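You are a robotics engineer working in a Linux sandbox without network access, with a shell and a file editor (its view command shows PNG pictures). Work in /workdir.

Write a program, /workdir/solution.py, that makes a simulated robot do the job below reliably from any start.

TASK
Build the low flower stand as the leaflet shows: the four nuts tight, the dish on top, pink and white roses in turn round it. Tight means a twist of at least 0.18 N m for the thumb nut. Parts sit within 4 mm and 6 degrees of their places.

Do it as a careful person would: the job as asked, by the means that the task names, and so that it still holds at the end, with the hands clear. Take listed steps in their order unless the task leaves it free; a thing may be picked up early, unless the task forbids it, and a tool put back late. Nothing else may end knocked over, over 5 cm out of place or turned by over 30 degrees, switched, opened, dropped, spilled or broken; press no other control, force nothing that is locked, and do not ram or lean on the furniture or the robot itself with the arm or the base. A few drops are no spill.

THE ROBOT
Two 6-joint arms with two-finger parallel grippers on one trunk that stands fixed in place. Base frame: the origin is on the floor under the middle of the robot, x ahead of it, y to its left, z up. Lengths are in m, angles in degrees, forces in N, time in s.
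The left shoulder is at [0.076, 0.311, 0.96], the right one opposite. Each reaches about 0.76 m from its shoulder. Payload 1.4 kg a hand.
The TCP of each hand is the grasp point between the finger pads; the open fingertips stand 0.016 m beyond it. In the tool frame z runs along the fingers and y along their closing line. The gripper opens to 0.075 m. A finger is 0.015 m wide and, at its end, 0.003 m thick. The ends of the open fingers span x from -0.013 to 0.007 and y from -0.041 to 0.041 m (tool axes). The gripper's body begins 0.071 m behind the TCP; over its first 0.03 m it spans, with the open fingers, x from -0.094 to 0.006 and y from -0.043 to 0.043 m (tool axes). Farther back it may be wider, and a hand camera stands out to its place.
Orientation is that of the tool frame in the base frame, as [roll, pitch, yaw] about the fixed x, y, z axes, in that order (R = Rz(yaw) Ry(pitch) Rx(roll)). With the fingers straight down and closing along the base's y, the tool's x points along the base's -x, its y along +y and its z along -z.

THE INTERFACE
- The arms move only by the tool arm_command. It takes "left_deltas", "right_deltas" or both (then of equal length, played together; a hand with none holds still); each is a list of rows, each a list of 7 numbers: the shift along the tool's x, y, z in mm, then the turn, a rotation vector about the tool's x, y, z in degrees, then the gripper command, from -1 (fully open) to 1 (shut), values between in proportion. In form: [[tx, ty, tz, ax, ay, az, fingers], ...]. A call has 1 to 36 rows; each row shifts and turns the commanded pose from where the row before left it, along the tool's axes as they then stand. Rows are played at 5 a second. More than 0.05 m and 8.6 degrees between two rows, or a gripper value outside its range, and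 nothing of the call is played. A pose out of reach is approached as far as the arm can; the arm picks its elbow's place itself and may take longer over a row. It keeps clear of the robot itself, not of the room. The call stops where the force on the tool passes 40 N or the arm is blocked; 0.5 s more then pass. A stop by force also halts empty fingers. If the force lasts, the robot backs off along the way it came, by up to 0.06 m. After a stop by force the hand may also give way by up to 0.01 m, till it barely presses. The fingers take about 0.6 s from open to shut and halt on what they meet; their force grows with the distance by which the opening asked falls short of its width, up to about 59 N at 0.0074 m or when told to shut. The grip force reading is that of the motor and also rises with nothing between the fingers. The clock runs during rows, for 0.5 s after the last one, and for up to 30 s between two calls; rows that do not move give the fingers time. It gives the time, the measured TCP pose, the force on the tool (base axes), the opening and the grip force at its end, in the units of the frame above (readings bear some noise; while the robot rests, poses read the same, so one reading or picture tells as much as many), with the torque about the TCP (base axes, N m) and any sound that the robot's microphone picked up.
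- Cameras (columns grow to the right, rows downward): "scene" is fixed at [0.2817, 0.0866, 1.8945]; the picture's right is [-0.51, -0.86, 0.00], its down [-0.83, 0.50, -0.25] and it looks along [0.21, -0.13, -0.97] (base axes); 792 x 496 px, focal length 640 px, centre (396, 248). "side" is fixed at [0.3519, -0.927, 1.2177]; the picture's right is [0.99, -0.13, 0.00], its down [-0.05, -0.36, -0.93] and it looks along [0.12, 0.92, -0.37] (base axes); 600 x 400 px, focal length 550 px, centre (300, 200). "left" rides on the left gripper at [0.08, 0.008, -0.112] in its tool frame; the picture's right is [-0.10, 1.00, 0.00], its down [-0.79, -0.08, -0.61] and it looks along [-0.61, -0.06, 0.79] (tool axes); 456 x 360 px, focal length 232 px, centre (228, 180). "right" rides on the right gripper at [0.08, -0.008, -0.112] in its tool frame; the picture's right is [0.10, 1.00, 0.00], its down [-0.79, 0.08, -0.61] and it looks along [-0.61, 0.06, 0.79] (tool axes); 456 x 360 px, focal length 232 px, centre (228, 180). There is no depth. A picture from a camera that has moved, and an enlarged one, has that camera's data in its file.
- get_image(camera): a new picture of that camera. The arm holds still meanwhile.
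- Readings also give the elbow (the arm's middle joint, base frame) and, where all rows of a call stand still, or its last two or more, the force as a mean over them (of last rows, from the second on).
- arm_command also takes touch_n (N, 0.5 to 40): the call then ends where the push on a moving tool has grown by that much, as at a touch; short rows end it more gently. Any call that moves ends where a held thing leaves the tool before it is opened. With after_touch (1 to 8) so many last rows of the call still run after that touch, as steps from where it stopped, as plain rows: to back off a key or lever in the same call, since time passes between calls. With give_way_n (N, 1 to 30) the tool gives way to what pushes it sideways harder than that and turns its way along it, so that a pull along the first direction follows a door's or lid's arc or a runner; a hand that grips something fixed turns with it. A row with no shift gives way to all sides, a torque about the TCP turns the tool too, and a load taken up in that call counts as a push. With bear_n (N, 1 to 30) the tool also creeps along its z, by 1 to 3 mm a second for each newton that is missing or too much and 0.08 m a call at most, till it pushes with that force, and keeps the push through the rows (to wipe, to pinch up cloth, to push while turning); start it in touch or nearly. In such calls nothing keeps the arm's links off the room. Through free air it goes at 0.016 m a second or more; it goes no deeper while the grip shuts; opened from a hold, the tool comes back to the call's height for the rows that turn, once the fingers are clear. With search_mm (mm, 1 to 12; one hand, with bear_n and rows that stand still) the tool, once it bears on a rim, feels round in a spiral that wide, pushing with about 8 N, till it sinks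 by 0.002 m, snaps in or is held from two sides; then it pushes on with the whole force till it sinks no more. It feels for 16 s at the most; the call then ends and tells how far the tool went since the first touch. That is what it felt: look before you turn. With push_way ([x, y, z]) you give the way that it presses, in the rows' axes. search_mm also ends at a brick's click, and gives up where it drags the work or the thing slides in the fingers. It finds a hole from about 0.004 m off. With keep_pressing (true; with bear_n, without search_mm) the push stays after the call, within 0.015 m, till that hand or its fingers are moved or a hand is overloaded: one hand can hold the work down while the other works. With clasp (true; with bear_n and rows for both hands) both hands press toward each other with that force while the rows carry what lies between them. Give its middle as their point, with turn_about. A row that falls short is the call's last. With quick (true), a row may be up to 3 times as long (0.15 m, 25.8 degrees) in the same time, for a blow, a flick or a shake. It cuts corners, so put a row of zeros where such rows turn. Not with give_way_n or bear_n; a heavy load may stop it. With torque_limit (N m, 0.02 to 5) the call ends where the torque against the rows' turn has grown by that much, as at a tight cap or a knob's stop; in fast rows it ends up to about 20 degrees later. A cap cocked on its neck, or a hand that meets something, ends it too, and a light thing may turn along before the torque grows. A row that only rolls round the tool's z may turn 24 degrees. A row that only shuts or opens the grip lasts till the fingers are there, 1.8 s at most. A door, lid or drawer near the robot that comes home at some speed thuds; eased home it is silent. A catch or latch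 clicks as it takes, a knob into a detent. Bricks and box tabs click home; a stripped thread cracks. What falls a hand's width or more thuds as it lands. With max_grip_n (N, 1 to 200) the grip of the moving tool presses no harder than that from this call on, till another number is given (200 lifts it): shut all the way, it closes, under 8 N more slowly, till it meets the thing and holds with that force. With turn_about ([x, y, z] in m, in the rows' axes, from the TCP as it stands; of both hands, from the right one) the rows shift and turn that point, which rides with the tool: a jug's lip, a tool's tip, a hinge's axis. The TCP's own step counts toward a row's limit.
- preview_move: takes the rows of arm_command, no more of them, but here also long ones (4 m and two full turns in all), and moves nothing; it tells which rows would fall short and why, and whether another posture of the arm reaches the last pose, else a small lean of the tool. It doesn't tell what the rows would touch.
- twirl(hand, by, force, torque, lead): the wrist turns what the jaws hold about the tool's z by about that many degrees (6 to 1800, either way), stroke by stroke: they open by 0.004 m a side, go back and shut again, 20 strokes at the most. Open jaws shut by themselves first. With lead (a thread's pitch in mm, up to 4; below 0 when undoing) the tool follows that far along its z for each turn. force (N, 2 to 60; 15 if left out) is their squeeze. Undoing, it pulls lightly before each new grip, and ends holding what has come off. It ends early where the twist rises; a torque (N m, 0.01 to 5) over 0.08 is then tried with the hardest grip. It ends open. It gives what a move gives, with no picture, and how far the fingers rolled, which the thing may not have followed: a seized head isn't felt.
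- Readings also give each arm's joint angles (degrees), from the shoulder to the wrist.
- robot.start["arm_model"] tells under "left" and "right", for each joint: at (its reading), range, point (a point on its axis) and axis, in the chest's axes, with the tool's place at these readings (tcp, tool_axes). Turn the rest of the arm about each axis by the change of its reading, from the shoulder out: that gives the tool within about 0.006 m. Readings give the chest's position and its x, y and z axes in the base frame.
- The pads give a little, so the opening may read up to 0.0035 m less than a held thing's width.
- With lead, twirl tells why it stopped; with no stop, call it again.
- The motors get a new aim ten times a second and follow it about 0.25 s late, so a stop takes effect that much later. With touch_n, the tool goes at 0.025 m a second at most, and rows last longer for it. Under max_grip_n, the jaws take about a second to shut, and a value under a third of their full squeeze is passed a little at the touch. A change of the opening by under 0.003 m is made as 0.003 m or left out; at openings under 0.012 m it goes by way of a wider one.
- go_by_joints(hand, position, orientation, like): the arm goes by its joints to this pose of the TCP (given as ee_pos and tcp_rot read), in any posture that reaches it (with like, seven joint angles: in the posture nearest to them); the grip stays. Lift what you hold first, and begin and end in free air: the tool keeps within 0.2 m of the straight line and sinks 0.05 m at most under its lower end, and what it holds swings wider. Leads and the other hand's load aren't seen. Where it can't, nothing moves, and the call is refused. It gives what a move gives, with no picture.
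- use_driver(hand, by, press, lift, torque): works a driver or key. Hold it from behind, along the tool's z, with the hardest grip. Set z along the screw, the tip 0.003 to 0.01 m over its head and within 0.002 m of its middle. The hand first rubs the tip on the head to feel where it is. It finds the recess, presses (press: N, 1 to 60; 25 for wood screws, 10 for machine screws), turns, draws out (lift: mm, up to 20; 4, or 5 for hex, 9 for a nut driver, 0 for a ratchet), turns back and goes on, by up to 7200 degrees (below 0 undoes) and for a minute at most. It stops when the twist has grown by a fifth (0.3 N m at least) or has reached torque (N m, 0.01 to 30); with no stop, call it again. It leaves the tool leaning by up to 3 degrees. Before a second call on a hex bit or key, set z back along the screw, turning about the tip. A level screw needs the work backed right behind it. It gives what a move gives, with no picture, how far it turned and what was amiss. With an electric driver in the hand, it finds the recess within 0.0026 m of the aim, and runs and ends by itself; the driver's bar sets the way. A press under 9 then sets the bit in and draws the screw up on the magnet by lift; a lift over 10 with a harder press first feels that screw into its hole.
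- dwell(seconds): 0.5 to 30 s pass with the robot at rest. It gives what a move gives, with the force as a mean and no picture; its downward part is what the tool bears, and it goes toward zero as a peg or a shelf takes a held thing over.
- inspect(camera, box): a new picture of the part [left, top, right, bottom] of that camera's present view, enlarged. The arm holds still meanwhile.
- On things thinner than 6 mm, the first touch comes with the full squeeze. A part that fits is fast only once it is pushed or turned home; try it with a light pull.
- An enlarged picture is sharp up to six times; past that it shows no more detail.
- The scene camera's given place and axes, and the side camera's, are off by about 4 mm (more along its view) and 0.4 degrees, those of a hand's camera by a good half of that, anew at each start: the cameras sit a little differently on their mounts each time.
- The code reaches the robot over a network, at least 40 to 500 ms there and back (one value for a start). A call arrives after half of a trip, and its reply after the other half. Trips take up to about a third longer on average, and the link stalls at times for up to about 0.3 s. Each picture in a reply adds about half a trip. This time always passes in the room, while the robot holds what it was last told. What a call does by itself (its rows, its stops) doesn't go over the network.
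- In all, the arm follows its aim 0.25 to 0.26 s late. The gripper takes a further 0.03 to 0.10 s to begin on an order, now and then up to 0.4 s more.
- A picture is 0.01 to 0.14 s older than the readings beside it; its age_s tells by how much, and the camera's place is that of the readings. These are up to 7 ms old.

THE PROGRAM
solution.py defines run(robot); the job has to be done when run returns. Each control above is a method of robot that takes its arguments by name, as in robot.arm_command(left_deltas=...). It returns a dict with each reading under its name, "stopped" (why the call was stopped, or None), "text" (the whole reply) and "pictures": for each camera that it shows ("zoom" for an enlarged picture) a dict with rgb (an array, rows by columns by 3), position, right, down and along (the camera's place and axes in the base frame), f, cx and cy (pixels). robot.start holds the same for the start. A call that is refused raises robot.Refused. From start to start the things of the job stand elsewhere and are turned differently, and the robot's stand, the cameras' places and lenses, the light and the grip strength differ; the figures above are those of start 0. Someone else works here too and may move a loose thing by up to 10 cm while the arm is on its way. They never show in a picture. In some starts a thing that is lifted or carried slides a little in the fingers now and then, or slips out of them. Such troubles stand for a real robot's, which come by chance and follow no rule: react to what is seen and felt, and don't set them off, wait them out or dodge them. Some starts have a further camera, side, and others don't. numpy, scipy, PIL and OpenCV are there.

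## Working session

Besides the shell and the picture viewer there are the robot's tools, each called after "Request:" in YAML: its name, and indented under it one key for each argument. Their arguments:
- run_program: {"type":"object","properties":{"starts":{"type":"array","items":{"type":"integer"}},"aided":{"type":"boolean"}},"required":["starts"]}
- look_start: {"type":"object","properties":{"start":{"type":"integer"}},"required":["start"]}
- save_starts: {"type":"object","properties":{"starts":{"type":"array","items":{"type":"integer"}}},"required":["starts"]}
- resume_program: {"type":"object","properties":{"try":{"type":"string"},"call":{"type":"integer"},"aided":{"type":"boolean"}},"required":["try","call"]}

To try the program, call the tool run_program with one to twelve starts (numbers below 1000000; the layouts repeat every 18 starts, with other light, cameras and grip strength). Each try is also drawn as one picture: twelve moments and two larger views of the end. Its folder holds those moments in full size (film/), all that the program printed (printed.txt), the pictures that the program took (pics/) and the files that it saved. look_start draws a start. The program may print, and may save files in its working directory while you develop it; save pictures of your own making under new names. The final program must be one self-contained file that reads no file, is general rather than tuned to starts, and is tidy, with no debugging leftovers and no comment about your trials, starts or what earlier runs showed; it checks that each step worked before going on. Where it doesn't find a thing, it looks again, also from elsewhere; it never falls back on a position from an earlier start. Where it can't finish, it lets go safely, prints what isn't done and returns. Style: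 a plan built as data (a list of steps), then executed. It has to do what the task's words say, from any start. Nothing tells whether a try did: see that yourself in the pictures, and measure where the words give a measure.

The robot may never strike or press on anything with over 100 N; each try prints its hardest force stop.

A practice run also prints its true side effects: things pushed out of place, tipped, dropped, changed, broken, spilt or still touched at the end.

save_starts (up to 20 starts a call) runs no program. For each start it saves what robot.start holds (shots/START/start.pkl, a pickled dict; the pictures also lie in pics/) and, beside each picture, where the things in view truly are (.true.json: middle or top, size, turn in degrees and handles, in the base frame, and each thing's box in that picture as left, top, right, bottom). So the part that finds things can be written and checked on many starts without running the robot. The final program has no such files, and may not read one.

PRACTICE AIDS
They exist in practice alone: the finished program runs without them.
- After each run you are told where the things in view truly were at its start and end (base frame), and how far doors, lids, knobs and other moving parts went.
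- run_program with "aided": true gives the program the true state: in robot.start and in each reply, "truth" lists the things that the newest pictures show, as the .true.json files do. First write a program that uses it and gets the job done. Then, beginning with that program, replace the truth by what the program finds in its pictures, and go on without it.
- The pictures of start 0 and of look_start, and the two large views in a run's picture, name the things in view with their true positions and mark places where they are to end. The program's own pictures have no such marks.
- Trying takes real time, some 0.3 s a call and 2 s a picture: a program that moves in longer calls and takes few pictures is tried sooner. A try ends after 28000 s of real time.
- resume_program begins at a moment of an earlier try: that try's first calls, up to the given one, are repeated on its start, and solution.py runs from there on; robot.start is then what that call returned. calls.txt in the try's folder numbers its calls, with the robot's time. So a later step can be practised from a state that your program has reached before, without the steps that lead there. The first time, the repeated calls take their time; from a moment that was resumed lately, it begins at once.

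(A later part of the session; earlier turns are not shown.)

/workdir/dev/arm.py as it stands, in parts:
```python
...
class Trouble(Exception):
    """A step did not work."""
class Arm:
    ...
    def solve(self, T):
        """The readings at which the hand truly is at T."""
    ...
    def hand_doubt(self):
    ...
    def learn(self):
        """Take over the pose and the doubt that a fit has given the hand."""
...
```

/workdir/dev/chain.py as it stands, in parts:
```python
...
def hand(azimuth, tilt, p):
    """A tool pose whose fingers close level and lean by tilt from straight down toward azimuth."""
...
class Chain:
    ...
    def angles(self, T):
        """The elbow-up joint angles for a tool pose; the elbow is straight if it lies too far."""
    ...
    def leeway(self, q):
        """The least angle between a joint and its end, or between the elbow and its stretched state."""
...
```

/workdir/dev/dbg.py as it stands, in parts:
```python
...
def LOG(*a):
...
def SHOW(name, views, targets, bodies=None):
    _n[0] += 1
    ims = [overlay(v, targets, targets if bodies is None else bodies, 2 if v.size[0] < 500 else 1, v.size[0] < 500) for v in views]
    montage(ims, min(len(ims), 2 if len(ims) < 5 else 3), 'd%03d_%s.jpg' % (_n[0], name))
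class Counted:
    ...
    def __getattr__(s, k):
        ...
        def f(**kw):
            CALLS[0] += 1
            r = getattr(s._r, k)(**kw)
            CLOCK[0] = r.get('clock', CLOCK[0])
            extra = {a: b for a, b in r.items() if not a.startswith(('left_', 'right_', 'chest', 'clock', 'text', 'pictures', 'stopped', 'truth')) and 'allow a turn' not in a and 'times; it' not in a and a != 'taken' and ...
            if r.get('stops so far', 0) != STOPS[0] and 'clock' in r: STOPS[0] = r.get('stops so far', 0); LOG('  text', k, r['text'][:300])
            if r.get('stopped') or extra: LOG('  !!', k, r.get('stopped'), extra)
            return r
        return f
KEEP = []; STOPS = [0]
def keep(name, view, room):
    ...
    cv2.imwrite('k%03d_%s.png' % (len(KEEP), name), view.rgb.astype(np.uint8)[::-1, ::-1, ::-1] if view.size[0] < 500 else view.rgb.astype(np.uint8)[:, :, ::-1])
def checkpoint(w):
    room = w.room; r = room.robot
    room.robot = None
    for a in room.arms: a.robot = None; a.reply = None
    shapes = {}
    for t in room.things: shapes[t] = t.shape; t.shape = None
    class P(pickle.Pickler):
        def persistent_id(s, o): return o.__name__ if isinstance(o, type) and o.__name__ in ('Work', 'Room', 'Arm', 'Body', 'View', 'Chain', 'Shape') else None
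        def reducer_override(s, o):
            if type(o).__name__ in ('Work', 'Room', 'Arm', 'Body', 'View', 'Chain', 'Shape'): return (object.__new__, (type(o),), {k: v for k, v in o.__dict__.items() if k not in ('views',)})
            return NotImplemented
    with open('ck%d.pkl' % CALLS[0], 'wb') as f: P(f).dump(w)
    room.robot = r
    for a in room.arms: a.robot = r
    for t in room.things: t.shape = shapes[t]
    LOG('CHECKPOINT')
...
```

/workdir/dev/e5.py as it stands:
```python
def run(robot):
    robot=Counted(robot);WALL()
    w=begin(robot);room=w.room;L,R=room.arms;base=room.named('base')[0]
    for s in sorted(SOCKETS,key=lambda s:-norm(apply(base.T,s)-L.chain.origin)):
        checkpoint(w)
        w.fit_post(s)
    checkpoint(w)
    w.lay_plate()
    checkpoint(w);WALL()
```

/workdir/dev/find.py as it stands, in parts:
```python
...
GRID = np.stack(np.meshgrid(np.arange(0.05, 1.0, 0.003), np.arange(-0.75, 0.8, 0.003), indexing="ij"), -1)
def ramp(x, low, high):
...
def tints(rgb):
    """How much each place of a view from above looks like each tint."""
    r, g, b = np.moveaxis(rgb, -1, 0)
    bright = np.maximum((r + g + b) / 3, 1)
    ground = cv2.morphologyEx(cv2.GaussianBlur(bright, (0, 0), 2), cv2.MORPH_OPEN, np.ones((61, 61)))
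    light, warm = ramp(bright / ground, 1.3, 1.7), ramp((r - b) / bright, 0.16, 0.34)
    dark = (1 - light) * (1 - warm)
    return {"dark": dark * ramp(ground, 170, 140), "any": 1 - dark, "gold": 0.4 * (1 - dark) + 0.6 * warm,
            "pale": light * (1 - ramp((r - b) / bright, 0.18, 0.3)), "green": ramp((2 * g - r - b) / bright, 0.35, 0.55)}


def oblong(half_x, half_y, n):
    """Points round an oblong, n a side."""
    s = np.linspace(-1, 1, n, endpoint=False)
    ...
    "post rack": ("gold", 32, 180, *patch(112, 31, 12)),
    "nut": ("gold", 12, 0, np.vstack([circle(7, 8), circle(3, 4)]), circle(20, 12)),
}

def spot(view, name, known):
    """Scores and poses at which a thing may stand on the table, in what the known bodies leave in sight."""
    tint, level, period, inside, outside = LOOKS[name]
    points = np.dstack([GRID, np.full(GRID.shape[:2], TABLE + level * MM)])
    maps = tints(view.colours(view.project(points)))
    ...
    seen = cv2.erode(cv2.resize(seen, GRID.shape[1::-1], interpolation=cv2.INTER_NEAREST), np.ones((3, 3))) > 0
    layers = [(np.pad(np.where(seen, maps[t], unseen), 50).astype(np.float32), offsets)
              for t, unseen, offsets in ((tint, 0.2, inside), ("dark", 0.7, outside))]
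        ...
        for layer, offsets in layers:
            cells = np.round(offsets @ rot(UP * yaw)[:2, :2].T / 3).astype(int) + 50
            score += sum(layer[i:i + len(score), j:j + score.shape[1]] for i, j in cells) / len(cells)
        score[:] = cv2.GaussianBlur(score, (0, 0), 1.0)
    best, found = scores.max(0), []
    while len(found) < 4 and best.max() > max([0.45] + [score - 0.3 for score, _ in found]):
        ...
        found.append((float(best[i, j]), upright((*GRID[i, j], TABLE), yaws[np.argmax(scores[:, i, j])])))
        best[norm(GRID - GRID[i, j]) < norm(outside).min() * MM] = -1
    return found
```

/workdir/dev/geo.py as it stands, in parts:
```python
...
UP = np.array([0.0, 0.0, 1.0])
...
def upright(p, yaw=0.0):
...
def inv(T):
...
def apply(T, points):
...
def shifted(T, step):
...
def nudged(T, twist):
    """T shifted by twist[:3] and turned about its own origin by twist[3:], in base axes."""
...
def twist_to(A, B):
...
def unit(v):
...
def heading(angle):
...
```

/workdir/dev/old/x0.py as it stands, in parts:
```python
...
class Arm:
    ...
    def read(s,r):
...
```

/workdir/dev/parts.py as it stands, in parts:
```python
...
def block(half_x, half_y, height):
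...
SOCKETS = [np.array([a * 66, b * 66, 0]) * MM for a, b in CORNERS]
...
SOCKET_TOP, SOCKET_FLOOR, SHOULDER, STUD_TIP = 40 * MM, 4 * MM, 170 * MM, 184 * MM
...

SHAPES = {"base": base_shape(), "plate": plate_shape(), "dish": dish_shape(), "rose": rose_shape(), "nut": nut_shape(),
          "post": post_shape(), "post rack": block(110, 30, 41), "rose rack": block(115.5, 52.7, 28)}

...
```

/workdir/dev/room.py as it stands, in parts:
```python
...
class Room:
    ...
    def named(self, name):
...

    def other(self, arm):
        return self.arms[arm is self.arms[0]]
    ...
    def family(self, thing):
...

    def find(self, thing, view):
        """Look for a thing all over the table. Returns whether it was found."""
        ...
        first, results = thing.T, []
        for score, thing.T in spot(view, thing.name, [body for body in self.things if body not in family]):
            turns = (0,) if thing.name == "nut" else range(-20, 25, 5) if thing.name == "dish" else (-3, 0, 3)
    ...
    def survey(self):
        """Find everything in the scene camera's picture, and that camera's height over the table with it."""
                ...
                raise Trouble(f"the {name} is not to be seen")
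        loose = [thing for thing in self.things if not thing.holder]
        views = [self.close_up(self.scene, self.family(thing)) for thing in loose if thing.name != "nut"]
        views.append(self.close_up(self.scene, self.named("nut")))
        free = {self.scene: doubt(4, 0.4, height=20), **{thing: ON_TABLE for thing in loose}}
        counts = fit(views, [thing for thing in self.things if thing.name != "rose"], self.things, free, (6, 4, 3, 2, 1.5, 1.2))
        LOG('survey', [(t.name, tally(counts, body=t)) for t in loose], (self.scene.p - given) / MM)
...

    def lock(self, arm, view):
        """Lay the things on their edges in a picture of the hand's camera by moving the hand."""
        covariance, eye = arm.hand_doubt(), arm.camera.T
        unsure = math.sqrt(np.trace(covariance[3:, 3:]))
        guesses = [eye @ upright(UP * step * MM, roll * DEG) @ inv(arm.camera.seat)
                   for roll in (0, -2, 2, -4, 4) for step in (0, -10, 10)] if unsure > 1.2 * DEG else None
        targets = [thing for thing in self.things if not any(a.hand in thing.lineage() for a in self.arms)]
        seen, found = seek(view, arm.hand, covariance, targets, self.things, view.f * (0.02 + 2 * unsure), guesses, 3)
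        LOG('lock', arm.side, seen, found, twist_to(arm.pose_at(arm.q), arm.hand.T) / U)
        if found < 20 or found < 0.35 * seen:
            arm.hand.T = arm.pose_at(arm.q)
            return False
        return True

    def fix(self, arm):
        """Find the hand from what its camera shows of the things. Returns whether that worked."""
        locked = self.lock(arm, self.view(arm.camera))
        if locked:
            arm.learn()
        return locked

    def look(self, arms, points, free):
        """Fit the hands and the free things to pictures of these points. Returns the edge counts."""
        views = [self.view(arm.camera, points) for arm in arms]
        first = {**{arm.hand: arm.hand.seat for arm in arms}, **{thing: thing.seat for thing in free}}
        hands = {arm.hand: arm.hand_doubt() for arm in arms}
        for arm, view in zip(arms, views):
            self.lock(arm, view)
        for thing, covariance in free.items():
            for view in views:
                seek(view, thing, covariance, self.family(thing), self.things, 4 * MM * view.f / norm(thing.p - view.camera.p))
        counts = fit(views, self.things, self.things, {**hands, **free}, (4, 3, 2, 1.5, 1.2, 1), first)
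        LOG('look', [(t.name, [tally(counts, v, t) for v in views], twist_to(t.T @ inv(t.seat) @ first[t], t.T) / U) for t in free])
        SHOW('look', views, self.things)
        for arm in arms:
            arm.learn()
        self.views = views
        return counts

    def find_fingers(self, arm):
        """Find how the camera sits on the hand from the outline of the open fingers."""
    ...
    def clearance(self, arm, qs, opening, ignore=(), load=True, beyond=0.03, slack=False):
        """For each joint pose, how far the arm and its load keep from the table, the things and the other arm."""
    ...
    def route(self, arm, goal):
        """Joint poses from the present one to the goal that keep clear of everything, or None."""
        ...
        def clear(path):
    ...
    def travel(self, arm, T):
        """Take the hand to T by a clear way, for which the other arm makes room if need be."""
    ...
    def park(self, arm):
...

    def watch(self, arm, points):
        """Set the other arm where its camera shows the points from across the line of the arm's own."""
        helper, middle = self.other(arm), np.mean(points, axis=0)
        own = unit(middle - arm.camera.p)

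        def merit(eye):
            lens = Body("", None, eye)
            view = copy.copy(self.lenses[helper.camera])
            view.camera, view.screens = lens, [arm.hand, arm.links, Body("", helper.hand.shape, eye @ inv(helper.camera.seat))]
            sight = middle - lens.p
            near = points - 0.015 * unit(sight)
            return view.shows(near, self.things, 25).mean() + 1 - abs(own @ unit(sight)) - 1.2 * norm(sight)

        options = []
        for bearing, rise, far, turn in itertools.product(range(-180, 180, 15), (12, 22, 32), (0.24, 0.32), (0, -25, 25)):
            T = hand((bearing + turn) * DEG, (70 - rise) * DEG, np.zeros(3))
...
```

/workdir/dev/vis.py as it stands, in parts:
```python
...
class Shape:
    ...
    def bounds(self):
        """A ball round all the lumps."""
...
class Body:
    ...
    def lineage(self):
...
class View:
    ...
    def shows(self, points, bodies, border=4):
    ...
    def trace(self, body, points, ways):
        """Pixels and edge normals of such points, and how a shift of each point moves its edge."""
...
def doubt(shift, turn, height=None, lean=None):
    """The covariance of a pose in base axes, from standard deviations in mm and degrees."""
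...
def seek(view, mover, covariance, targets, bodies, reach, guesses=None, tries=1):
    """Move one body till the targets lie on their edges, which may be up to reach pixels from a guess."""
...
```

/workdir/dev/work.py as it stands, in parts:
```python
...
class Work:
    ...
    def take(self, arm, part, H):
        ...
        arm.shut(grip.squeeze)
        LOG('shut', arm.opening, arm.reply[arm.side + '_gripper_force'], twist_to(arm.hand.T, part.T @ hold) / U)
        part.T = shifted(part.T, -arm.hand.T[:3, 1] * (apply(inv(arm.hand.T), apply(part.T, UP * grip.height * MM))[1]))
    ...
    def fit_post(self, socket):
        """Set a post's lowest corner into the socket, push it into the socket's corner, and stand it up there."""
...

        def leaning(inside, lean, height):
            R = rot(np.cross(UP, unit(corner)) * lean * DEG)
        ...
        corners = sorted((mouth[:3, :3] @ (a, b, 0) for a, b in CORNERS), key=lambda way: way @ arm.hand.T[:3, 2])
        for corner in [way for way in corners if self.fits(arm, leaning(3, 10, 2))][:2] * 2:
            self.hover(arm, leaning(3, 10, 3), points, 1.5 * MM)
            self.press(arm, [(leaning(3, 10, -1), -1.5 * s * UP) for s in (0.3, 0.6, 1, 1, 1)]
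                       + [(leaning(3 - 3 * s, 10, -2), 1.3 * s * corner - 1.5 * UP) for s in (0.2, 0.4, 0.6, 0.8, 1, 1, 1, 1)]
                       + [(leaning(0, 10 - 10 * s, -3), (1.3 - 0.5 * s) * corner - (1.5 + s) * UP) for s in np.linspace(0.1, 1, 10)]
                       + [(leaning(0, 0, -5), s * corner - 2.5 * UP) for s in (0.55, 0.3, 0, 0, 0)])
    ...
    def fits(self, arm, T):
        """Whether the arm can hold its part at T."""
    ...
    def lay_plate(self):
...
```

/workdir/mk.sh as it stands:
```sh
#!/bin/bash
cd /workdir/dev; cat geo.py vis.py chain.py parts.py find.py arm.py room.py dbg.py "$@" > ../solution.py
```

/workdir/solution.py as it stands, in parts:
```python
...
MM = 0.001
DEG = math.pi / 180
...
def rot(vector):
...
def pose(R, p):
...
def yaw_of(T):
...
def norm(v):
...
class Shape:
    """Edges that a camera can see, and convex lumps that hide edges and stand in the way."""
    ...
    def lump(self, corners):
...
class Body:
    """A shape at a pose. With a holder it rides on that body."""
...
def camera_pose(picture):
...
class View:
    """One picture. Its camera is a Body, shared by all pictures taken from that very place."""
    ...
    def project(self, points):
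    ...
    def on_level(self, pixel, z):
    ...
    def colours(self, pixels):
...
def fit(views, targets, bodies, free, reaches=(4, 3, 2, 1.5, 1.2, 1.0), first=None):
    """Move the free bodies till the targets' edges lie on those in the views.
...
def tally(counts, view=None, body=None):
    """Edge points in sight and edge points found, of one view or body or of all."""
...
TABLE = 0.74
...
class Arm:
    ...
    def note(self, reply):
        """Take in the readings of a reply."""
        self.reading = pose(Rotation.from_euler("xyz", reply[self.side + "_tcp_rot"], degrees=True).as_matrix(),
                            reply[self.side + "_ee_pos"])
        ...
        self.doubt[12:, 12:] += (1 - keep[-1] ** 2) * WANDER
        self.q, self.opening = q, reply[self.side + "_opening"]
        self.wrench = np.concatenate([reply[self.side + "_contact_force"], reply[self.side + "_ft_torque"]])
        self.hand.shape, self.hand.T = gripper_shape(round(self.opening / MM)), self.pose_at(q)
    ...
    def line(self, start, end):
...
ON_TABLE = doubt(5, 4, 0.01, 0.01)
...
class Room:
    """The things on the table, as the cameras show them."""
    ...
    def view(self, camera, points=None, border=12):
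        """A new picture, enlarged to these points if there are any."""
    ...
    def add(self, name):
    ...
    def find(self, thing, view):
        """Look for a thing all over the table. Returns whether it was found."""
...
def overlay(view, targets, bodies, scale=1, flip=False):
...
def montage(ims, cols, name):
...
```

View /tmp/m.jpg

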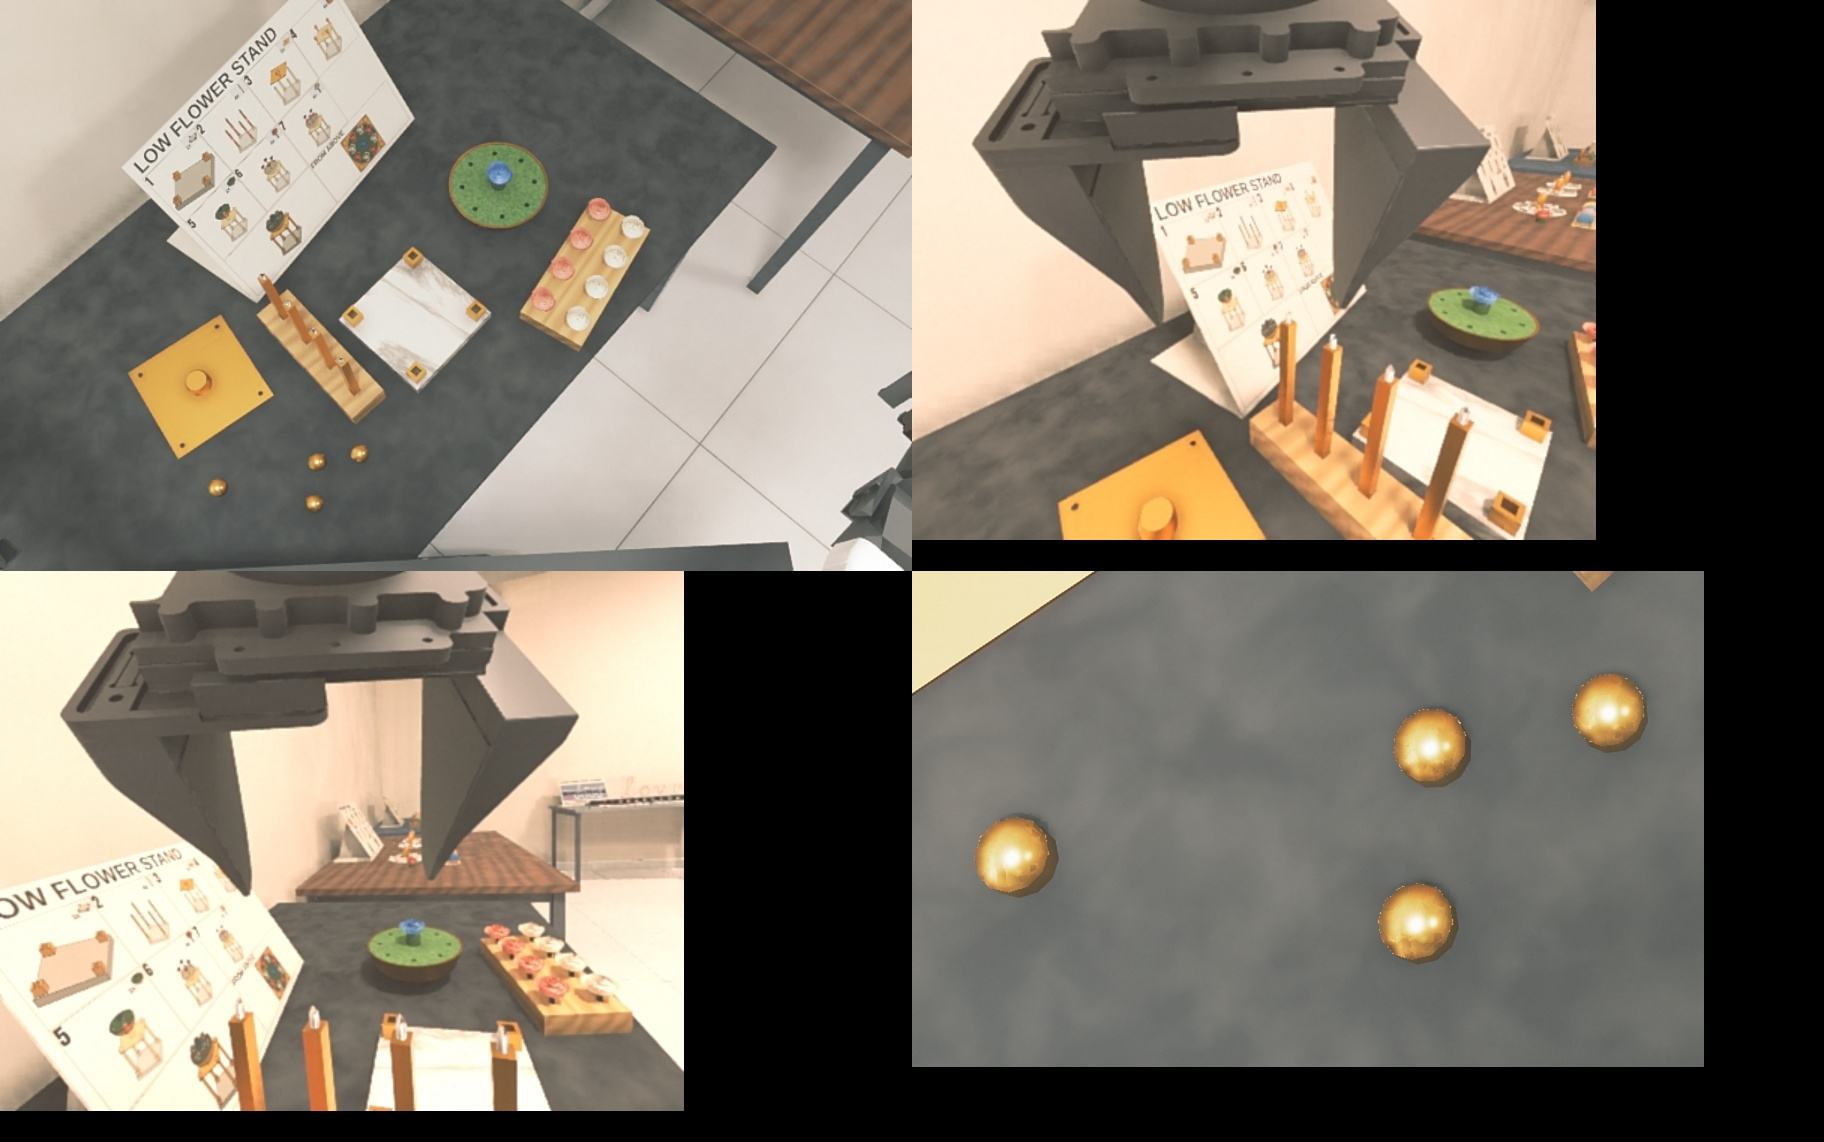

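```bash
cd /workdir; export OMP_NUM_THREADS=1; cat > /tmp/t.py <<'E'
import runpy,os,json,glob
os.chdir('/tmp')
g=runpy.run_path('/workdir/solution.py'); globals().update(g)
f='/workdir/runs/020_start14/pics/009_scene.png';j=json.load(open(f[:-3]+'json'));j['rgb']=cv2.imread(f)[:,:,::-1]
v=View(j,Body('s',None,camera_pose(j)))
k=792/912
a,b,c=[v.on_level(np.array(p)*k,TABLE) for p in ((258,302),(415,118),(167,240))]
print(a,b,c,norm(a-b),norm(a-c),np.degrees(np.arctan2(*(c-a)[1::-1])))
for z in (.15,.2,.25): print(z,v.on_level(np.array((122,165))*k,TABLE+z),(a+c)/2)
ims=[]
for s in range(18):
    st=pickle.load(open('/workdir/shots/%d/start.pkl'%s,'rb'));p=st['pictures']['scene'];v=View(p,Body('s',None,camera_pose(p)))
    X,Y=np.meshgrid(np.arange(1.15,.35,-.004),np.arange(.7,-.6,-.004),indexing='ij')
    im=v.colours(v.project(np.dstack([X,Y,0*X+TABLE]))).clip(0,255).astype(np.uint8)[:,:,::-1].copy()
    for x in (.6,.8,1.0): cv2.line(im,(0,int((1.15-x)/.004)),(8,int((1.15-x)/.004)),(0,0,255))
    ims.append(im)
montage(ims,5,'/tmp/m.jpg')
E
python3 /tmp/t.py
```

```text
[0.56 0.27 0.74] [0.9  0.01 0.74] [0.68 0.42 0.74] 0.4196229219290176 0.19174915847986568 52.86196711750509
0.15 [0.73 0.44 0.89] [0.62 0.34 0.74]
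0.2 [0.7  0.42 0.94] [0.62 0.34 0.74]
0.25 [0.66 0.39 0.99] [0.62 0.34 0.74]
```

View /tmp/m.jpg

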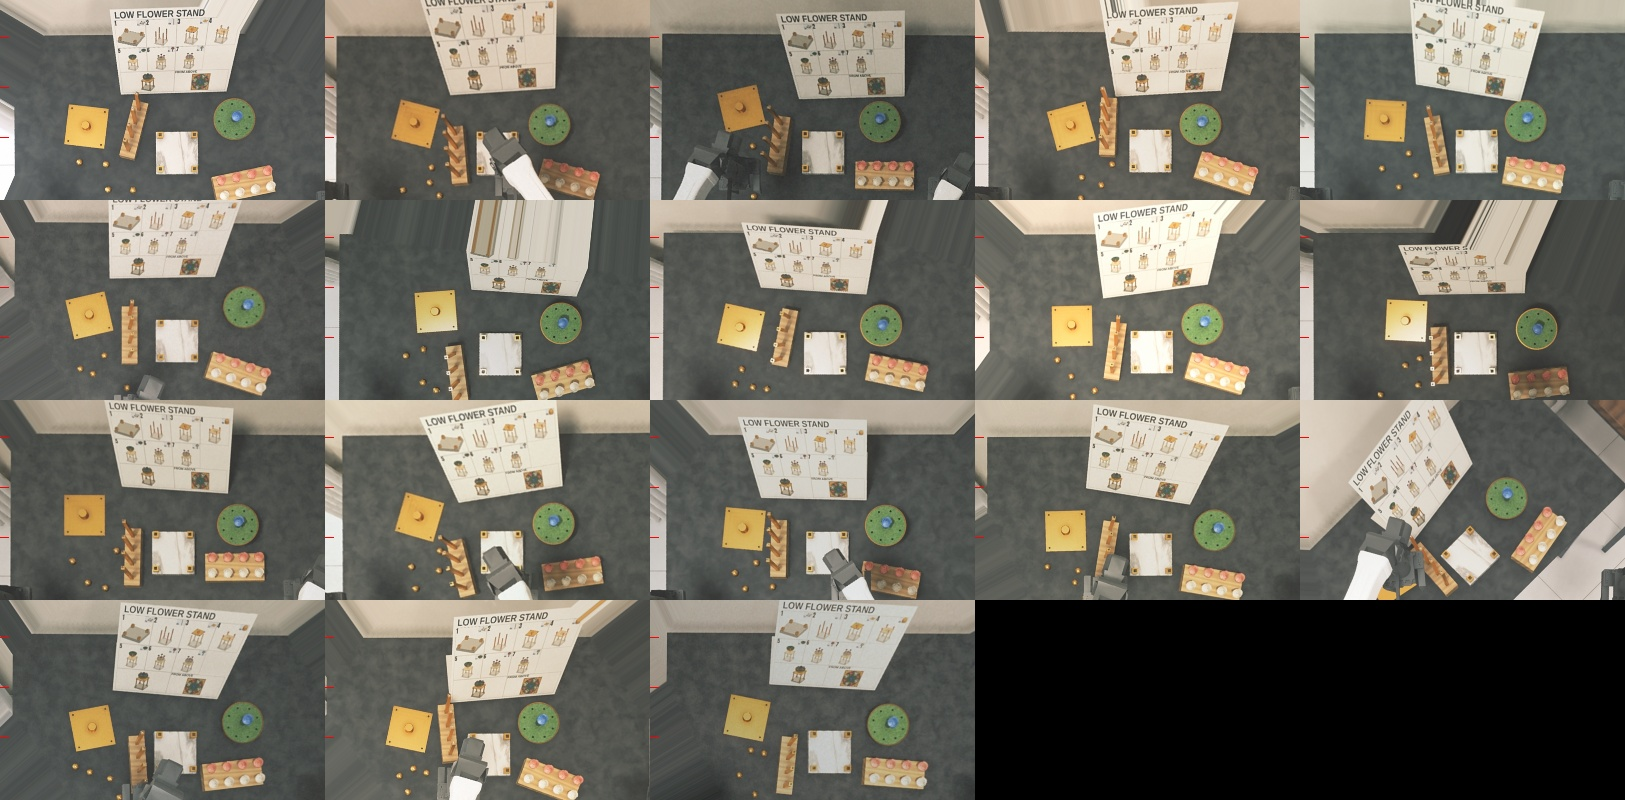

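```bash
cd /workdir; export OMP_NUM_THREADS=1; df -h /workdir | tail -1; python3 - <<'E'
s=open('dev/parts.py').read()
s=s.replace('''SHAPES = {''','''def leaflet_shape():
    shape = Shape()
    left, right = (np.array([(0, y, 0), (95, y, 281), (190, y, 0)]) * MM for y in (210, -210))
    shape.lines += [(left[0], right[0]), (left[0], left[1]), (right[0], right[1]), (left[1], right[1])]
    return shape.lump(np.vstack([left, right]))


SHAPES = {''').replace('''block(115.5, 52.7, 28)}''','''block(115.5, 52.7, 28),
          "leaflet": leaflet_shape()}''')
open('dev/parts.py','w').write(s)
s=open('dev/find.py').read()
s=s.replace('''    "nut": ("gold"''','''    "leaflet": ("bright", 0, 360, np.array([(12, y) for y in range(-190, 191, 38)]),
                np.array([(-12, y) for y in range(-200, 201, 50)] + [(x, y) for x in (5, 15, 25) for y in (-240, 240)])),
    "nut": ("gold"''')
s=s.replace('''"any": 1 - dark,''','''"any": 1 - dark, "bright": ramp(bright / np.percentile(bright, 25), 1.3, 1.7),
           ''').replace('''
            "gold": 0.4''',''' "gold": 0.4''')
s=s.replace("np.pad(np.where(seen, maps[t], unseen), 50)","np.pad(np.where(seen, maps[t], unseen), 90)").replace(".astype(int) + 50",".astype(int) + 90")
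s=s.replace("best[norm(GRID - GRID[i, j]) < norm(outside).min() * MM] = -1","best[norm(GRID - GRID[i, j]) < 0.8 * np.median(norm(outside)) * MM] = -1")
open('dev/find.py','w').write(s)
E
grep -n -A4 'return {"dark"' dev/find.py
cat > dev/off.py <<'E'
"""offline helpers: exec(open('/workdir/dev/off.py').read())"""
import runpy,os,json,glob,sys
os.chdir('/tmp')
exec(compile(open('/workdir/solution.py').read(),'/workdir/solution.py','exec'))
def start(s): return pickle.load(open('/workdir/shots/%d/start.pkl'%s,'rb'))
class Fake:
    class Refused(Exception): pass
    def __init__(s,st):
        s.start=st;s.t=0;s.op={a:.075 for a in('left','right')};s.width=0;s.rows=0
        s.T={a:pose(Rotation.from_euler('xyz',st[a+'_tcp_rot'],degrees=True).as_matrix(),st[a+'_ee_pos']) for a in('left','right')}
    def reply(s):
        r=dict(clock=s.t,stopped=None,text='',pictures={})
        for a,T in s.T.items(): r.update({a+'_ee_pos':T[:3,3].copy(),a+'_tcp_rot':Rotation.from_matrix(T[:3,:3]).as_euler('xyz',degrees=True),a+'_opening':s.op[a],a+'_contact_force':[0,0,0],a+'_ft_torque':[0,0,0],a+'_gripper_force':0})
        return r
    def arm_command(s,**k):
        for a in s.T:
            for r in k.get(a+'_deltas',[]):
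                r=np.array(r);assert norm(r[:3])<=50 and norm(r[3:6])<=8.6 and abs(r[6])<=1
                s.T[a]=s.T[a]@pose(rot(r[3:6]*DEG),r[:3]*MM);s.t+=.2;s.op[a]=max((1-r[6])/2*.075,s.width if r[6]==1 else 0)
        s.t+=.8;return s.reply()
    def go_by_joints(s,hand,position,orientation):
        s.T[hand]=pose(Rotation.from_euler('xyz',orientation,degrees=True).as_matrix(),position);s.t+=1;return s.reply()
    def dwell(s,seconds): s.t+=seconds;return s.reply()
    def get_image(s,camera): return dict(pictures=s.start['pictures'])
E
./mk.sh work.py e5.py; cat > /tmp/t.py <<'E'
exec(open('/workdir/dev/off.py').read())
ims=[]
for s in range(18):
    room=Room(Fake(start(s)));v=room.view(room.scene);t=time.time()
    for n in ('dish','base','leaflet'):
        th=room.add(n);ok=room.find(th,v)
    print(s,ok,(th.p/MM).round(),round(yaw_of(th.T)/DEG),tally(fit([v],[th],room.things,{th:ON_TABLE})),round(time.time()-t,1))
    ims.append(cv2.resize(overlay(v,[th],room.things,1),None,fx=.5,fy=.5))
montage(ims,4,'/tmp/m.jpg')
E
python3 /tmp/t.py; grep leaflet /tmp/log.txt | cut -c6- | tr '\n' ' '
```

```text
/dev/vda        252G  2.3G   79G   3% /
19:    return {"dark": dark * ramp(ground, 170, 140), "any": 1 - dark, "bright": ramp(bright / np.percentile(bright, 25), 1.3, 1.7), "gold": 0.4 * (1 - dark) + 0.6 * warm,
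20-            "pale": light * (1 - ramp((r - b) / bright, 0.18, 0.3)), "green": ramp((2 * g - r - b) / bright, 0.35, 0.55)}
21-
22-
23-def oblong(half_x, half_y, n):
0 True [ 566. -655.  740.] -90 (32, 32) 0.9
1 True [784.  -7. 740.] 4 (82, 54) 1.0
2 True [761. -98. 740.] -6 (102, 60) 1.0
3 True [ 603. -650.  740.] -90 (38, 31) 1.1
4 True [625. 644. 740.] 90 (51, 34) 1.1
5 True [841.  54. 740.] 1 (110, 60) 0.9
6 True [ 515. -647.  740.] -90 (46, 31) 0.9
7 True [788.  48. 740.] -4 (100, 50) 0.9
8 True [785. -17. 740.] 8 (108, 66) 0.8
9 True [137. 243. 740.] 0 (30, 24) 1.0
10 True [791.  -1. 740.] -4 (100, 62) 0.9
11 True [773. -38. 740.] 9 (82, 48) 1.0
12 True [624. 637. 740.] 90 (34, 30) 0.9
13 True [766.  48. 740.] -9 (102, 57) 0.8
14 True [781. 100. 740.] 53 (92, 44) 0.8
15 True [773.  43. 740.] -5 (112, 65) 1.1
16 True [758. -10. 740.] 5 (110, 58) 0.9
17 True [804.  15. 740.] 1 (106, 52) 0.9
 find leaflet [1.49 1.14 1.76 1.22]  find leaflet [1.65 1.62 1.14 1.38]  find leaflet [1.44 1.22 1.54 1.27]  find leaflet [1.48 1.54 1.29 1.66]  find leaflet [1.61 1.44 1.24 1.09]  find leaflet [1.53 1.36 1.3  1.25]  find leaflet [1.66 1.4  1.52 1.58]  find leaflet [1.48 1.44 1.4  1.48]  find leaflet [1.59 1.16 1.23]  find leaflet [1.5  1.41 1.22 1.55]  find leaflet [1.32 1.61 1.55 1.  ]  find leaflet [1.57 1.45 1.43 1.19]  find leaflet [1.59 0.95 1.76 1.25]  find leaflet [1.53 1.3  1.38]  find leaflet [1.25 1.23 1.26 1.06]  find leaflet [1.56 1.17 1.18 0.96]  find leaflet [1.48 1.18 1.27 1.16]  find leaflet [1.47 1.04 1.36 1.29] 
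```

```bash
cd /workdir; export OMP_NUM_THREADS=1; python3 - <<'E'
s=open('dev/find.py').read()
a=s.index('    return {"dark"');b=s.index('def oblong')
s=s[:a]+'''    return {"dark": dark * ramp(ground, 170, 140), "any": 1 - dark, "gold": 0.4 * (1 - dark) + 0.6 * warm,
            "pale": light * (1 - ramp((r - b) / bright, 0.18, 0.3)), "green": ramp((2 * g - r - b) / bright, 0.35, 0.55),
            "bright": ramp(bright / np.percentile(bright, 25), 1.3, 1.7)}


'''+s[b:]
s=s.replace("for y in range(-200, 201, 50)] + [(x, y) for x in (5, 15, 25) for y in (-240, 240)]","for y in range(-200, 201, 80)] + [(x, y) for x in range(10, 41, 6) for y in (-245, 245)]")
open('dev/find.py','w').write(s)
E
./mk.sh work.py e5.py; cat > /tmp/t.py <<'E'
exec(open('/workdir/dev/off.py').read())
ims=[];data=[]
for s in range(18):
    room=Room(Fake(start(s)));v=room.view(room.scene);t=time.time()
    for n in ('dish','base','leaflet'):
        th=room.add(n);ok=room.find(th,v)
    print(s,ok,(th.p/MM).round(),round(yaw_of(th.T)/DEG),tally(fit([v],[th],room.things,{th:ON_TABLE})),round(time.time()-t,1),end='; ')
    data.append((v,th,room))
def shape(w,d,h):
    sh = Shape()
    left, right = (np.array([(0, y, 0), (d, y, h), (2*d, y, 0)]) * MM for y in (w, -w))
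    sh.lines += [(left[0], right[0]), (left[0], left[1]), (right[0], right[1]), (left[1], right[1])]
    return sh.lump(np.vstack([left, right]))
res=[]
for w,d,h in itertools.product((207,210,213),(90,96,102,108),(274,280,286)):
    sh=shape(w,d,h);n=0
    for v,th,room in data[1::2]:
        T=th.T;th.shape=sh;n+=tally(fit([v],[th],[],{th:ON_TABLE}))[1];th.T=T
    res.append((n,w,d,h))
print(sorted(res)[-5:])
E
python3 /tmp/t.py; grep leaflet /tmp/log.txt | cut -c19- | tr '\n' ' '
```

```text
0 True [ 566. -655.  740.] -90 (32, 32) 0.9; 1 True [784.  -7. 740.] 4 (82, 54) 1.0; 2 True [959. -78. 740.] -178 (29, 22) 0.9; 3 True [ 608. -650.  740.] -90 (37, 31) 1.0; 4 True [625. 644. 740.] 90 (51, 34) 1.0; 5 True [841.  54. 740.] 1 (110, 60) 0.9; 6 True [ 536. -695.  740.] 90 (30, 30) 0.9; 7 True [788.  48. 740.] -4 (100, 50) 0.9; 8 True [785. -17. 740.] 8 (108, 66) 0.9; 9 True [776.  14. 740.] 1 (97, 54) 1.0; 10 True [791.  -1. 740.] -4 (100, 62) 1.0; 11 True [773. -38. 740.] 9 (82, 48) 1.2; 12 True [620. 637. 740.] 90 (34, 29) 1.1; 13 True [766.  48. 740.] -9 (102, 57) 1.0; 14 True [ 170. -225.  740.] 0 (114, 44) 1.0; 15 True [773.  43. 740.] -5 (112, 65) 1.1; 16 True [758. -11. 740.] 5 (110, 57) 1.0; 17 True [804.  15. 740.] 1 (106, 52) 1.0; [(552, 207, 102, 286), (557, 207, 108, 286), (562, 207, 108, 280), (573, 207, 108, 274), (586, 207, 102, 280)]
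 [1.5  1.16 1.64 1.68]  [1.65 1.52 0.95 1.18]  [1.47 1.55 1.15 1.59]  [1.51 1.27 1.29 1.69]  [1.46 1.57 1.15 0.83]  [1.53 1.27 1.02 1.22]  [1.96 1.52 1.37 1.19]  [1.48 1.39 1.07 1.24]  [1.59 0.88 0.97]  [1.5  0.9  0.89 0.99]  [1.29 1.61 1.   1.51]  [1.57 1.4  0.92 1.35]  [1.59 0.96 1.37 1.62]  [1.53 0.94 1.21]  [1.24 1.1  1.16 0.77]  [1.56 1.38 1.12]  [1.52 1.18 1.19 1.  ]  [1.47 1.38 1.17] 
```

```bash
cd /workdir; export OMP_NUM_THREADS=1; python3 - <<'E'
s=open('dev/parts.py').read()
s=s.replace("[(0, y, 0), (95, y, 281), (190, y, 0)]) * MM for y in (210, -210)","[(0, y, 0), (102, y, 280), (204, y, 0)]) * MM for y in (207, -207)")
open('dev/parts.py','w').write(s)
s=open('dev/find.py').read()
s=s.replace("def spot(view, name, known):","def spot(view, name, known, where=True):").replace("best, found = scores.max(0), []","best, found = np.where(where, scores.max(0), -1), []")
open('dev/find.py','w').write(s)
s=open('dev/room.py').read()
s=s.replace("def find(self, thing, view):","def find(self, thing, view, where=True):").replace("if body not in family]):","if body not in family], where):")
s=s.replace('''        loose = [thing for thing in self.things if not thing.holder]
''','''        loose = [thing for thing in self.things if not thing.holder]
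        middle = self.named("base")[0].p[:2]
        if not self.find(self.add("leaflet"), view, (norm(GRID) > norm(middle)) & (norm(GRID - middle) < 0.45)):
            self.things.pop()
''')
s=s.replace('''counts = fit(views, [thing for thing in self.things if thing.name != "rose"], self.things''','''counts = fit(views, [thing for thing in self.marks() if thing.name != "rose"], self.things''')
s=s.replace('''    def other(self, arm):''','''    def marks(self):
        """The things whose edges are known well enough to measure by."""
        return [thing for thing in self.things if thing.name != "leaflet"]

    def other(self, arm):''')
a=s.index('    def lock(');b=s.index('    def find_fingers(')
s=s[:a]+'''    def lock(self, arm, view):
        """Lay the things on their edges in a picture of the hand's camera by moving the hand. Returns the share found."""
        targets = [thing for thing in self.marks() if not any(a.hand in thing.lineage() for a in self.arms)]
        first, best, dice = arm.hand.T, (0, 0, arm.hand.T, arm.hand_doubt()), np.random.default_rng(0)
        for covariance in (arm.hand_doubt(), 2 * arm.hand_doubt() + doubt(6, 1.2)):
            arm.hand.T, unsure = first, math.sqrt(np.trace(covariance[3:, 3:]))
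            guesses = [first] + [nudged(first, twist) for twist in
                                 dice.multivariate_normal(np.zeros(6), covariance, 80 if unsure > 1.2 * DEG else 0)]
            seen, found = seek(view, arm.hand, covariance, targets, self.things, view.f * (0.02 + 2 * unsure), guesses, 5)
            LOG('lock', arm.side, seen, found, twist_to(first, arm.hand.T) / U)
            if found > 1.2 * best[1] + 10:
                best = (seen, found, arm.hand.T, covariance)
            if found > 0.65 * seen:
                break
        seen, found, arm.hand.T, covariance = best
        if found < max(25, 0.45 * seen):
            arm.hand.T = first
            return 0.0
        arm.doubt[12:, 12:] += covariance - arm.hand_doubt()
        return found / seen

    def look(self, arms, points=None, free=None):
        """Fit the hands and the free things to pictures of these points. Returns the edge counts."""
        views, free = {arm: self.view(arm.camera, points) for arm in arms}, free or {}
        first = {**{arm.hand: arm.hand.seat for arm in arms}, **{thing: thing.seat for thing in free}}
        views = {arm: view for arm, view in views.items() if self.lock(arm, view)}
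        if not views:
            return {}
        for thing, covariance in free.items():
            for view in views.values():
                reach = (2 * MM + 2 * math.sqrt(covariance[0, 0])) * view.f / norm(thing.p - view.camera.p)
                seek(view, thing, covariance, self.family(thing), self.things, reach)
        counts = fit(views.values(), self.marks(), self.things, {**{arm.hand: arm.hand_doubt() for arm in views}, **free},
                     (4, 3, 2, 1.5, 1.2, 1), first)
        LOG('look', [(t.name, [tally(counts, v, t) for v in views.values()], twist_to(t.T @ inv(t.seat) @ first[t], t.T) / U) for t in free])
        SHOW('look', views.values(), self.marks(), self.things)
        for arm in views:
            arm.learn()
        return counts

    def viewpoints(self, arm, middle, rises, distances):
        """Hand poses within reach from which the arm's camera shows that point beside the fingers."""
        for bearing, rise, far, turn in itertools.product(range(-180, 180, 15), rises, distances, (0, -25, 25)):
            T = hand((bearing + turn) * DEG, (70 - rise) * DEG, np.zeros(3))
            eye = middle + far * (math.sin(rise * DEG) * UP - math.cos(rise * DEG) * heading(bearing * DEG))
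            T = shifted(T, eye - (T @ arm.camera.seat)[:3, 3])
            if arm.chain.leeway(arm.chain.angles(T)) > 8 * DEG:
                yield T

    def share_in_sight(self, arm, T, points):
        """The share of these points that the arm's camera would show with its hand at T."""
        view, other = copy.copy(self.lenses[arm.camera]), self.other(arm)
        view.camera, view.screens = Body("", None, T @ arm.camera.seat), [other.hand, other.links, Body("", arm.hand.shape, T)]
        return view.shows(points + 0.015 * unit(view.camera.p - points), self.things, 25).mean()

    def go_to_first(self, arm, poses, gap=0.045):
        """Take the hand to the first of these poses that is free and has a clear way."""
        for T in poses:
            q = arm.solve(T)
            if self.clearance(arm, [q], arm.opening, beyond=gap + 0.005)[0] > gap and self.route(arm, q):
                self.travel(arm, T)
                return True
        return False

    def calibrate(self, arm):
        """Learn where the hand truly is from looks at the base, till two of them have matched well."""
        base, good = self.named("base")[0], 0
        points = np.array([apply(thing.T, thing.shape.bounds[0]) for thing in self.marks() if not thing.holder]
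                          + [apply(base.T, 1.3 * socket + UP * SOCKET_TOP) for socket in 2 * SOCKETS])
        for rise, far in ((55, 0.42), (38, 0.38), (50, 0.36), (30, 0.42), (62, 0.36), (42, 0.46)):
            poses = sorted(self.viewpoints(arm, base.p, [rise], [far]),
                           key=lambda T: 0.3 * norm(arm.chain.angles(T)[4:]) - self.share_in_sight(arm, T, points))
            if self.go_to_first(arm, poses, 0.07):
                seen, found = tally(self.look([arm]))
                good += found > max(150, 0.62 * seen)
            if good == 2:
                return
        raise Trouble(f"the {arm.side} hand's camera does not find the things")

'''+s[b:]
a=s.index('    def watch(')
s=s[:a]+'''    def watch(self, arm, points):
        """Set the other arm where its camera shows the points from across the line of the arm's own."""
        helper, middle = self.other(arm), np.mean(points, axis=0)
        own = unit(middle - arm.camera.p)

        def merit(T):
            sight = middle - apply(T, helper.camera.seat[:3, 3])
            return self.share_in_sight(helper, T, points) + 1 - abs(own @ unit(sight)) - 1.2 * norm(sight)

        now = merit(helper.hand.T) if self.clearance(helper, [helper.q], helper.opening)[0] > 0.02 else -9
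        options = sorted(((merit(T), T) for T in self.viewpoints(helper, middle, (12, 22, 32), (0.24, 0.32, 0.42))),
                         key=lambda option: -option[0])
        LOG('watch', round(now, 2), round(options[0][0], 2))
        self.go_to_first(helper, [T for value, T in options if value > now + 0.2])
'''
s=s.replace("Returns the share found.","Returns whether they do.").replace("            return 0.0\n","            return False\n").replace("        return found / seen\n","        return True\n")
open('dev/room.py','w').write(s)
s=open('dev/work.py').read()
s=s.replace("def leaning(inside, lean, height):","def leaning(corner, inside, lean, height):").replace("self.fits(arm, leaning(3, 10, 2))","self.fits(arm, leaning(way, 3, 10, 2))")
s=s.replace("leaning(3, ","leaning(corner, 3, ").replace("leaning(3 - ","leaning(corner, 3 - ").replace("leaning(0, ","leaning(corner, 0, ")
open('dev/work.py','w').write(s)
s=open('dev/dbg.py').read()
a=s.index('def checkpoint(')
s=s[:a]+'''import io
OWN = ('Work', 'Room', 'Arm', 'Body', 'View', 'Chain', 'Shape', 'Counted')
class _P(pickle.Pickler):
    def persistent_id(s, o):
        if type(o).__name__ in ('Counted', 'Fake'): return 'ROBOT'
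        if type(o).__name__ == 'Shape':
            for n, sh in SHAPES.items():
                if sh is o: return 'shape:' + n
        return o.__name__ if isinstance(o, type) and o.__name__ in OWN else None
    def reducer_override(s, o):
        if type(o).__name__ in OWN:
            d = {k: v for k, v in o.__dict__.items() if k not in ('views', 'reply', 'surface')}
            if type(o).__name__ == 'View': d.update(rgb=None, smooth=None, maps=None)
            return (object.__new__, (type(o),), d)
        return NotImplemented
def dumps(o):
    f = io.BytesIO(); _P(f).dump(o); return f.getvalue()
def loads(b, robot):
    class Un(pickle.Unpickler):
        def persistent_load(s, n): return robot if n == 'ROBOT' else SHAPES[n[6:]] if n.startswith('shape:') else globals()[n]
    return Un(io.BytesIO(b)).load()
def checkpoint(w, note=''):
    open('ck%d.pkl' % CALLS[0], 'wb').write(dumps(w)); LOG('CHECKPOINT', note)
def restore(robot, run, call):
    import glob
    CALLS[0] = call
    return loads(open(glob.glob('/workdir/runs/%s*/ck%d.pkl' % (run, call))[0], 'rb').read(), robot)
TAPE = []
def taped(f):
    def g(*a, **k):
        state = dumps((a, k)); TAPE.clear()
        try: return f(*a, **k)
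        finally: pickle.dump((f.__name__, state, list(TAPE)), open('lk%d.pkl' % CALLS[0], 'wb'))
    return g
Room.look = taped(Room.look)
def begin(robot):
    w=Work(robot);room=w.room
    for a in room.arms: room.park(a); room.find_fingers(a)
    room.survey()
    for a in room.arms: room.calibrate(a)
    return w
'''
s=s.replace("            CLOCK[0] =","            if k in ('inspect', 'get_image'): TAPE.append({n: dict(p, rgb=cv2.imencode('.png', np.asarray(p['rgb']))[1]) for n, p in r['pictures'].items()})\n            CLOCK[0] =")
s=s.replace("    ims = [overlay(v, targets","    if not SHOWING[0]: return\n    ims = [overlay(v, targets").replace("STOPS = [0]","STOPS = [0]; SHOWING = [1]")
open('dev/dbg.py','w').write(s)
E
cat >> dev/off.py <<'E'
class Tape:
    def __init__(s,t): s.t=list(t)
    def inspect(s,**k): return dict(pictures={n:dict(p,rgb=cv2.imdecode(p['rgb'],1)) for n,p in s.t.pop(0).items()})
    get_image=inspect
def untape(run,call):
    name,state,tape=pickle.load(open(glob.glob('/workdir/runs/%s*/lk%d.pkl'%(run,call))[0],'rb'))
    a,k=loads(state,Tape(tape));return name,a,k
def layout(s):
    """a Work on a perfect, blind robot, with the things of saved start s"""
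    fake=Fake(start(s));w=Work(fake);room=w.room;f='/tmp/lay%d.pkl'%s
    if not os.path.exists(f):
        v=room.view(room.scene);tr=json.load(open(glob.glob('/workdir/shots/%d/pics/*scene.true.json'%s)[0]))
        tr=tr if isinstance(tr,list) else next(x for x in tr.values() if isinstance(x,list))
        get=lambda n:np.array([t['middle'] for t in tr if n in t['name']]);turn=lambda n:next([t[k] for k in t if 'turn' in k][0] for t in tr if n in t['name'])*DEG
        def put(n,p,yaw): t=room.add(n);t.T=upright((p[0],p[1],TABLE),yaw);return t
        put('dish',get('dish')[0],turn('dish')+math.pi/2);put('plate',get('plate')[0],turn('plate'));put('post rack',get('post').mean(0),turn('post')+math.pi/2);put('rose rack',get('rose').mean(0),turn('rose'))
        for p in get('nut'): put('nut',p,0)
        b=room.add('base')
        if not room.find(b,v,norm(GRID-[.55,.02])<.07): b.T=upright((.54,0,TABLE));print('base guessed',s)
        while len(room.named('nut'))<4:
            n=room.add('nut')
            if not room.find(n,v): n.T=upright((.3+.06*(len(room.named('nut'))-3),.42,TABLE));print('nut guessed',s)
        if not room.find(room.add('leaflet'),v,(norm(GRID)>norm(b.p[:2]))&(norm(GRID-b.p[:2])<.45)): room.things.pop();print('no leaflet',s)
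        pickle.dump([(t.name,t.T) for t in room.things if not t.holder],open(f,'wb'));room.things=[]
    for n,T in pickle.load(open(f,'rb')): room.add(n).T=T
    return w,fake
def blind():
    def look(self,arms,points=None,free=None):
        self.robot.t+=.7*len(arms);return {(None,t):(200,200) for t in self.things}
    Room.look=look;Room.find_fingers=lambda s,a:True
    def check(self,arm): pass
    Work.check_grip=check;Work.sits=lambda s,p,g:True
E
head -c 500 shots/0/pics/*scene.true.json; ./mk.sh work.py e5.py; cat > /tmp/t.py <<'E'
exec(open('/workdir/dev/off.py').read())
blind()
for s in range(18):
    w,fake=layout(s);room=w.room;L,R=room.arms;base=room.named('base')[0];t=time.time();LOG('START',s)
    print(s,(base.p/MM).round(),[(l.p/MM).round() for l in room.named('leaflet')],end=' ')
    try:
        for a in room.arms: room.park(a)
        for a in room.arms: room.calibrate(a)
        for k in sorted(SOCKETS,key=lambda s:-norm(apply(base.T,s)-L.chain.origin)): w.fit_post(k)
        w.lay_plate()
    except Trouble as e: print('TROUBLE',e,end=' ')
    print(round(fake.t),round(time.time()-t),flush=True)
E
python3 /tmp/t.py
```

```text
{"time_s": 0.0, "things": [{"name": "gilt post", "centre": [0.706, 0.147, 0.84], "size": [0.012, 0.012, 0.184], "yaw": -105.0, "tilt": 0, "foot_top_z": [0.748, 0.932], "box": [227, 193, 255, 226]}, {"name": "gilt post", "centre": [0.654, 0.161, 0.84], "size": [0.012, 0.012, 0.184], "yaw": -105.0, "tilt": 0, "foot_top_z": [0.748, 0.932], "box": [235, 224, 262, 254]}, {"name": "gilt post", "centre": [0.601, 0.175, 0.84], "size": [0.012, 0.012, 0.184], "yaw": -105.0, "tilt": 0, "foot_top_z": [0.748Traceback (most recent call last):
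  File "/tmp/t.py", line 4, in <module>
    w,fake=layout(s);room=w.room;L,R=room.arms;base=room.named('base')[0];t=time.time();LOG('START',s)
           ~~~~~~^^^
  File "<string>", line 40, in layout
  File "<string>", line 38, in <lambda>
KeyError: 'middle'
```

```bash
cd /workdir; export OMP_NUM_THREADS=1; sed -i "s/t\['middle'\]/t['centre']/; s/\[t\[k\] for k in t if 'turn' in k\]\[0\]/t['yaw']/" dev/off.py; python3 /tmp/t.py
```

```text
0 [536.  -4. 740.] [array([783.,  13., 740.])] TROUBLE the post does not go into its socket 143 1
base guessed 1
1 [540.   0. 740.] [array([784., -10., 740.])] TROUBLE the post does not go into its socket 137 2
nut guessed 2
2 [535.   5. 740.] [array([ 761., -102.,  740.])] TROUBLE the post does not go into its socket 131 1
3 [543.  -0. 740.] [array([777., -70., 740.])] TROUBLE the post does not go into its socket 142 1
4 [540.  -5. 740.] [array([779.,  28., 740.])] TROUBLE the post does not go into its socket 147 1
5 [584.  -2. 740.] [array([841.,  46., 740.])] TROUBLE the post does not go into its socket 142 2
6 [537.  -0. 740.] [array([779., -94., 740.])] TROUBLE the post does not go into its socket 130 1
7 [540.  -0. 740.] [array([787.,  45., 740.])] TROUBLE the post does not go into its socket 140 1
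8 [539.  -3. 740.] [array([785., -15., 740.])] TROUBLE the post does not go into its socket 133 2
9 [541.  -2. 740.] [array([776.,  11., 740.])] TROUBLE the post does not go into its socket 134 1
10 [534.   6. 740.] [array([791.,  -4., 740.])] TROUBLE the post does not go into its socket 136 2
base guessed 11
11 [540.   0. 740.] [array([774., -42., 740.])] TROUBLE the right hand's camera does not find the things 24 1
12 [535. -10. 740.] [array([755.,  42., 740.])] TROUBLE the post does not go into its socket 148 1
13 [531.   3. 740.] [array([767.,  51., 740.])] TROUBLE the post does not go into its socket 140 1
nut guessed 14
no leaflet 14
14 [521.  20. 740.] [] TROUBLE the post does not go into its socket 137 2
15 [537.   6. 740.] [array([772.,  34., 740.])] TROUBLE the post does not go into its socket 132 1
base guessed 16
16 [540.   0. 740.] [array([758., -13., 740.])] TROUBLE the left arm finds no clear way 57 1
17 [541. -11. 740.] [array([802.,   9., 740.])] TROUBLE the post does not go into its socket 136 1
```

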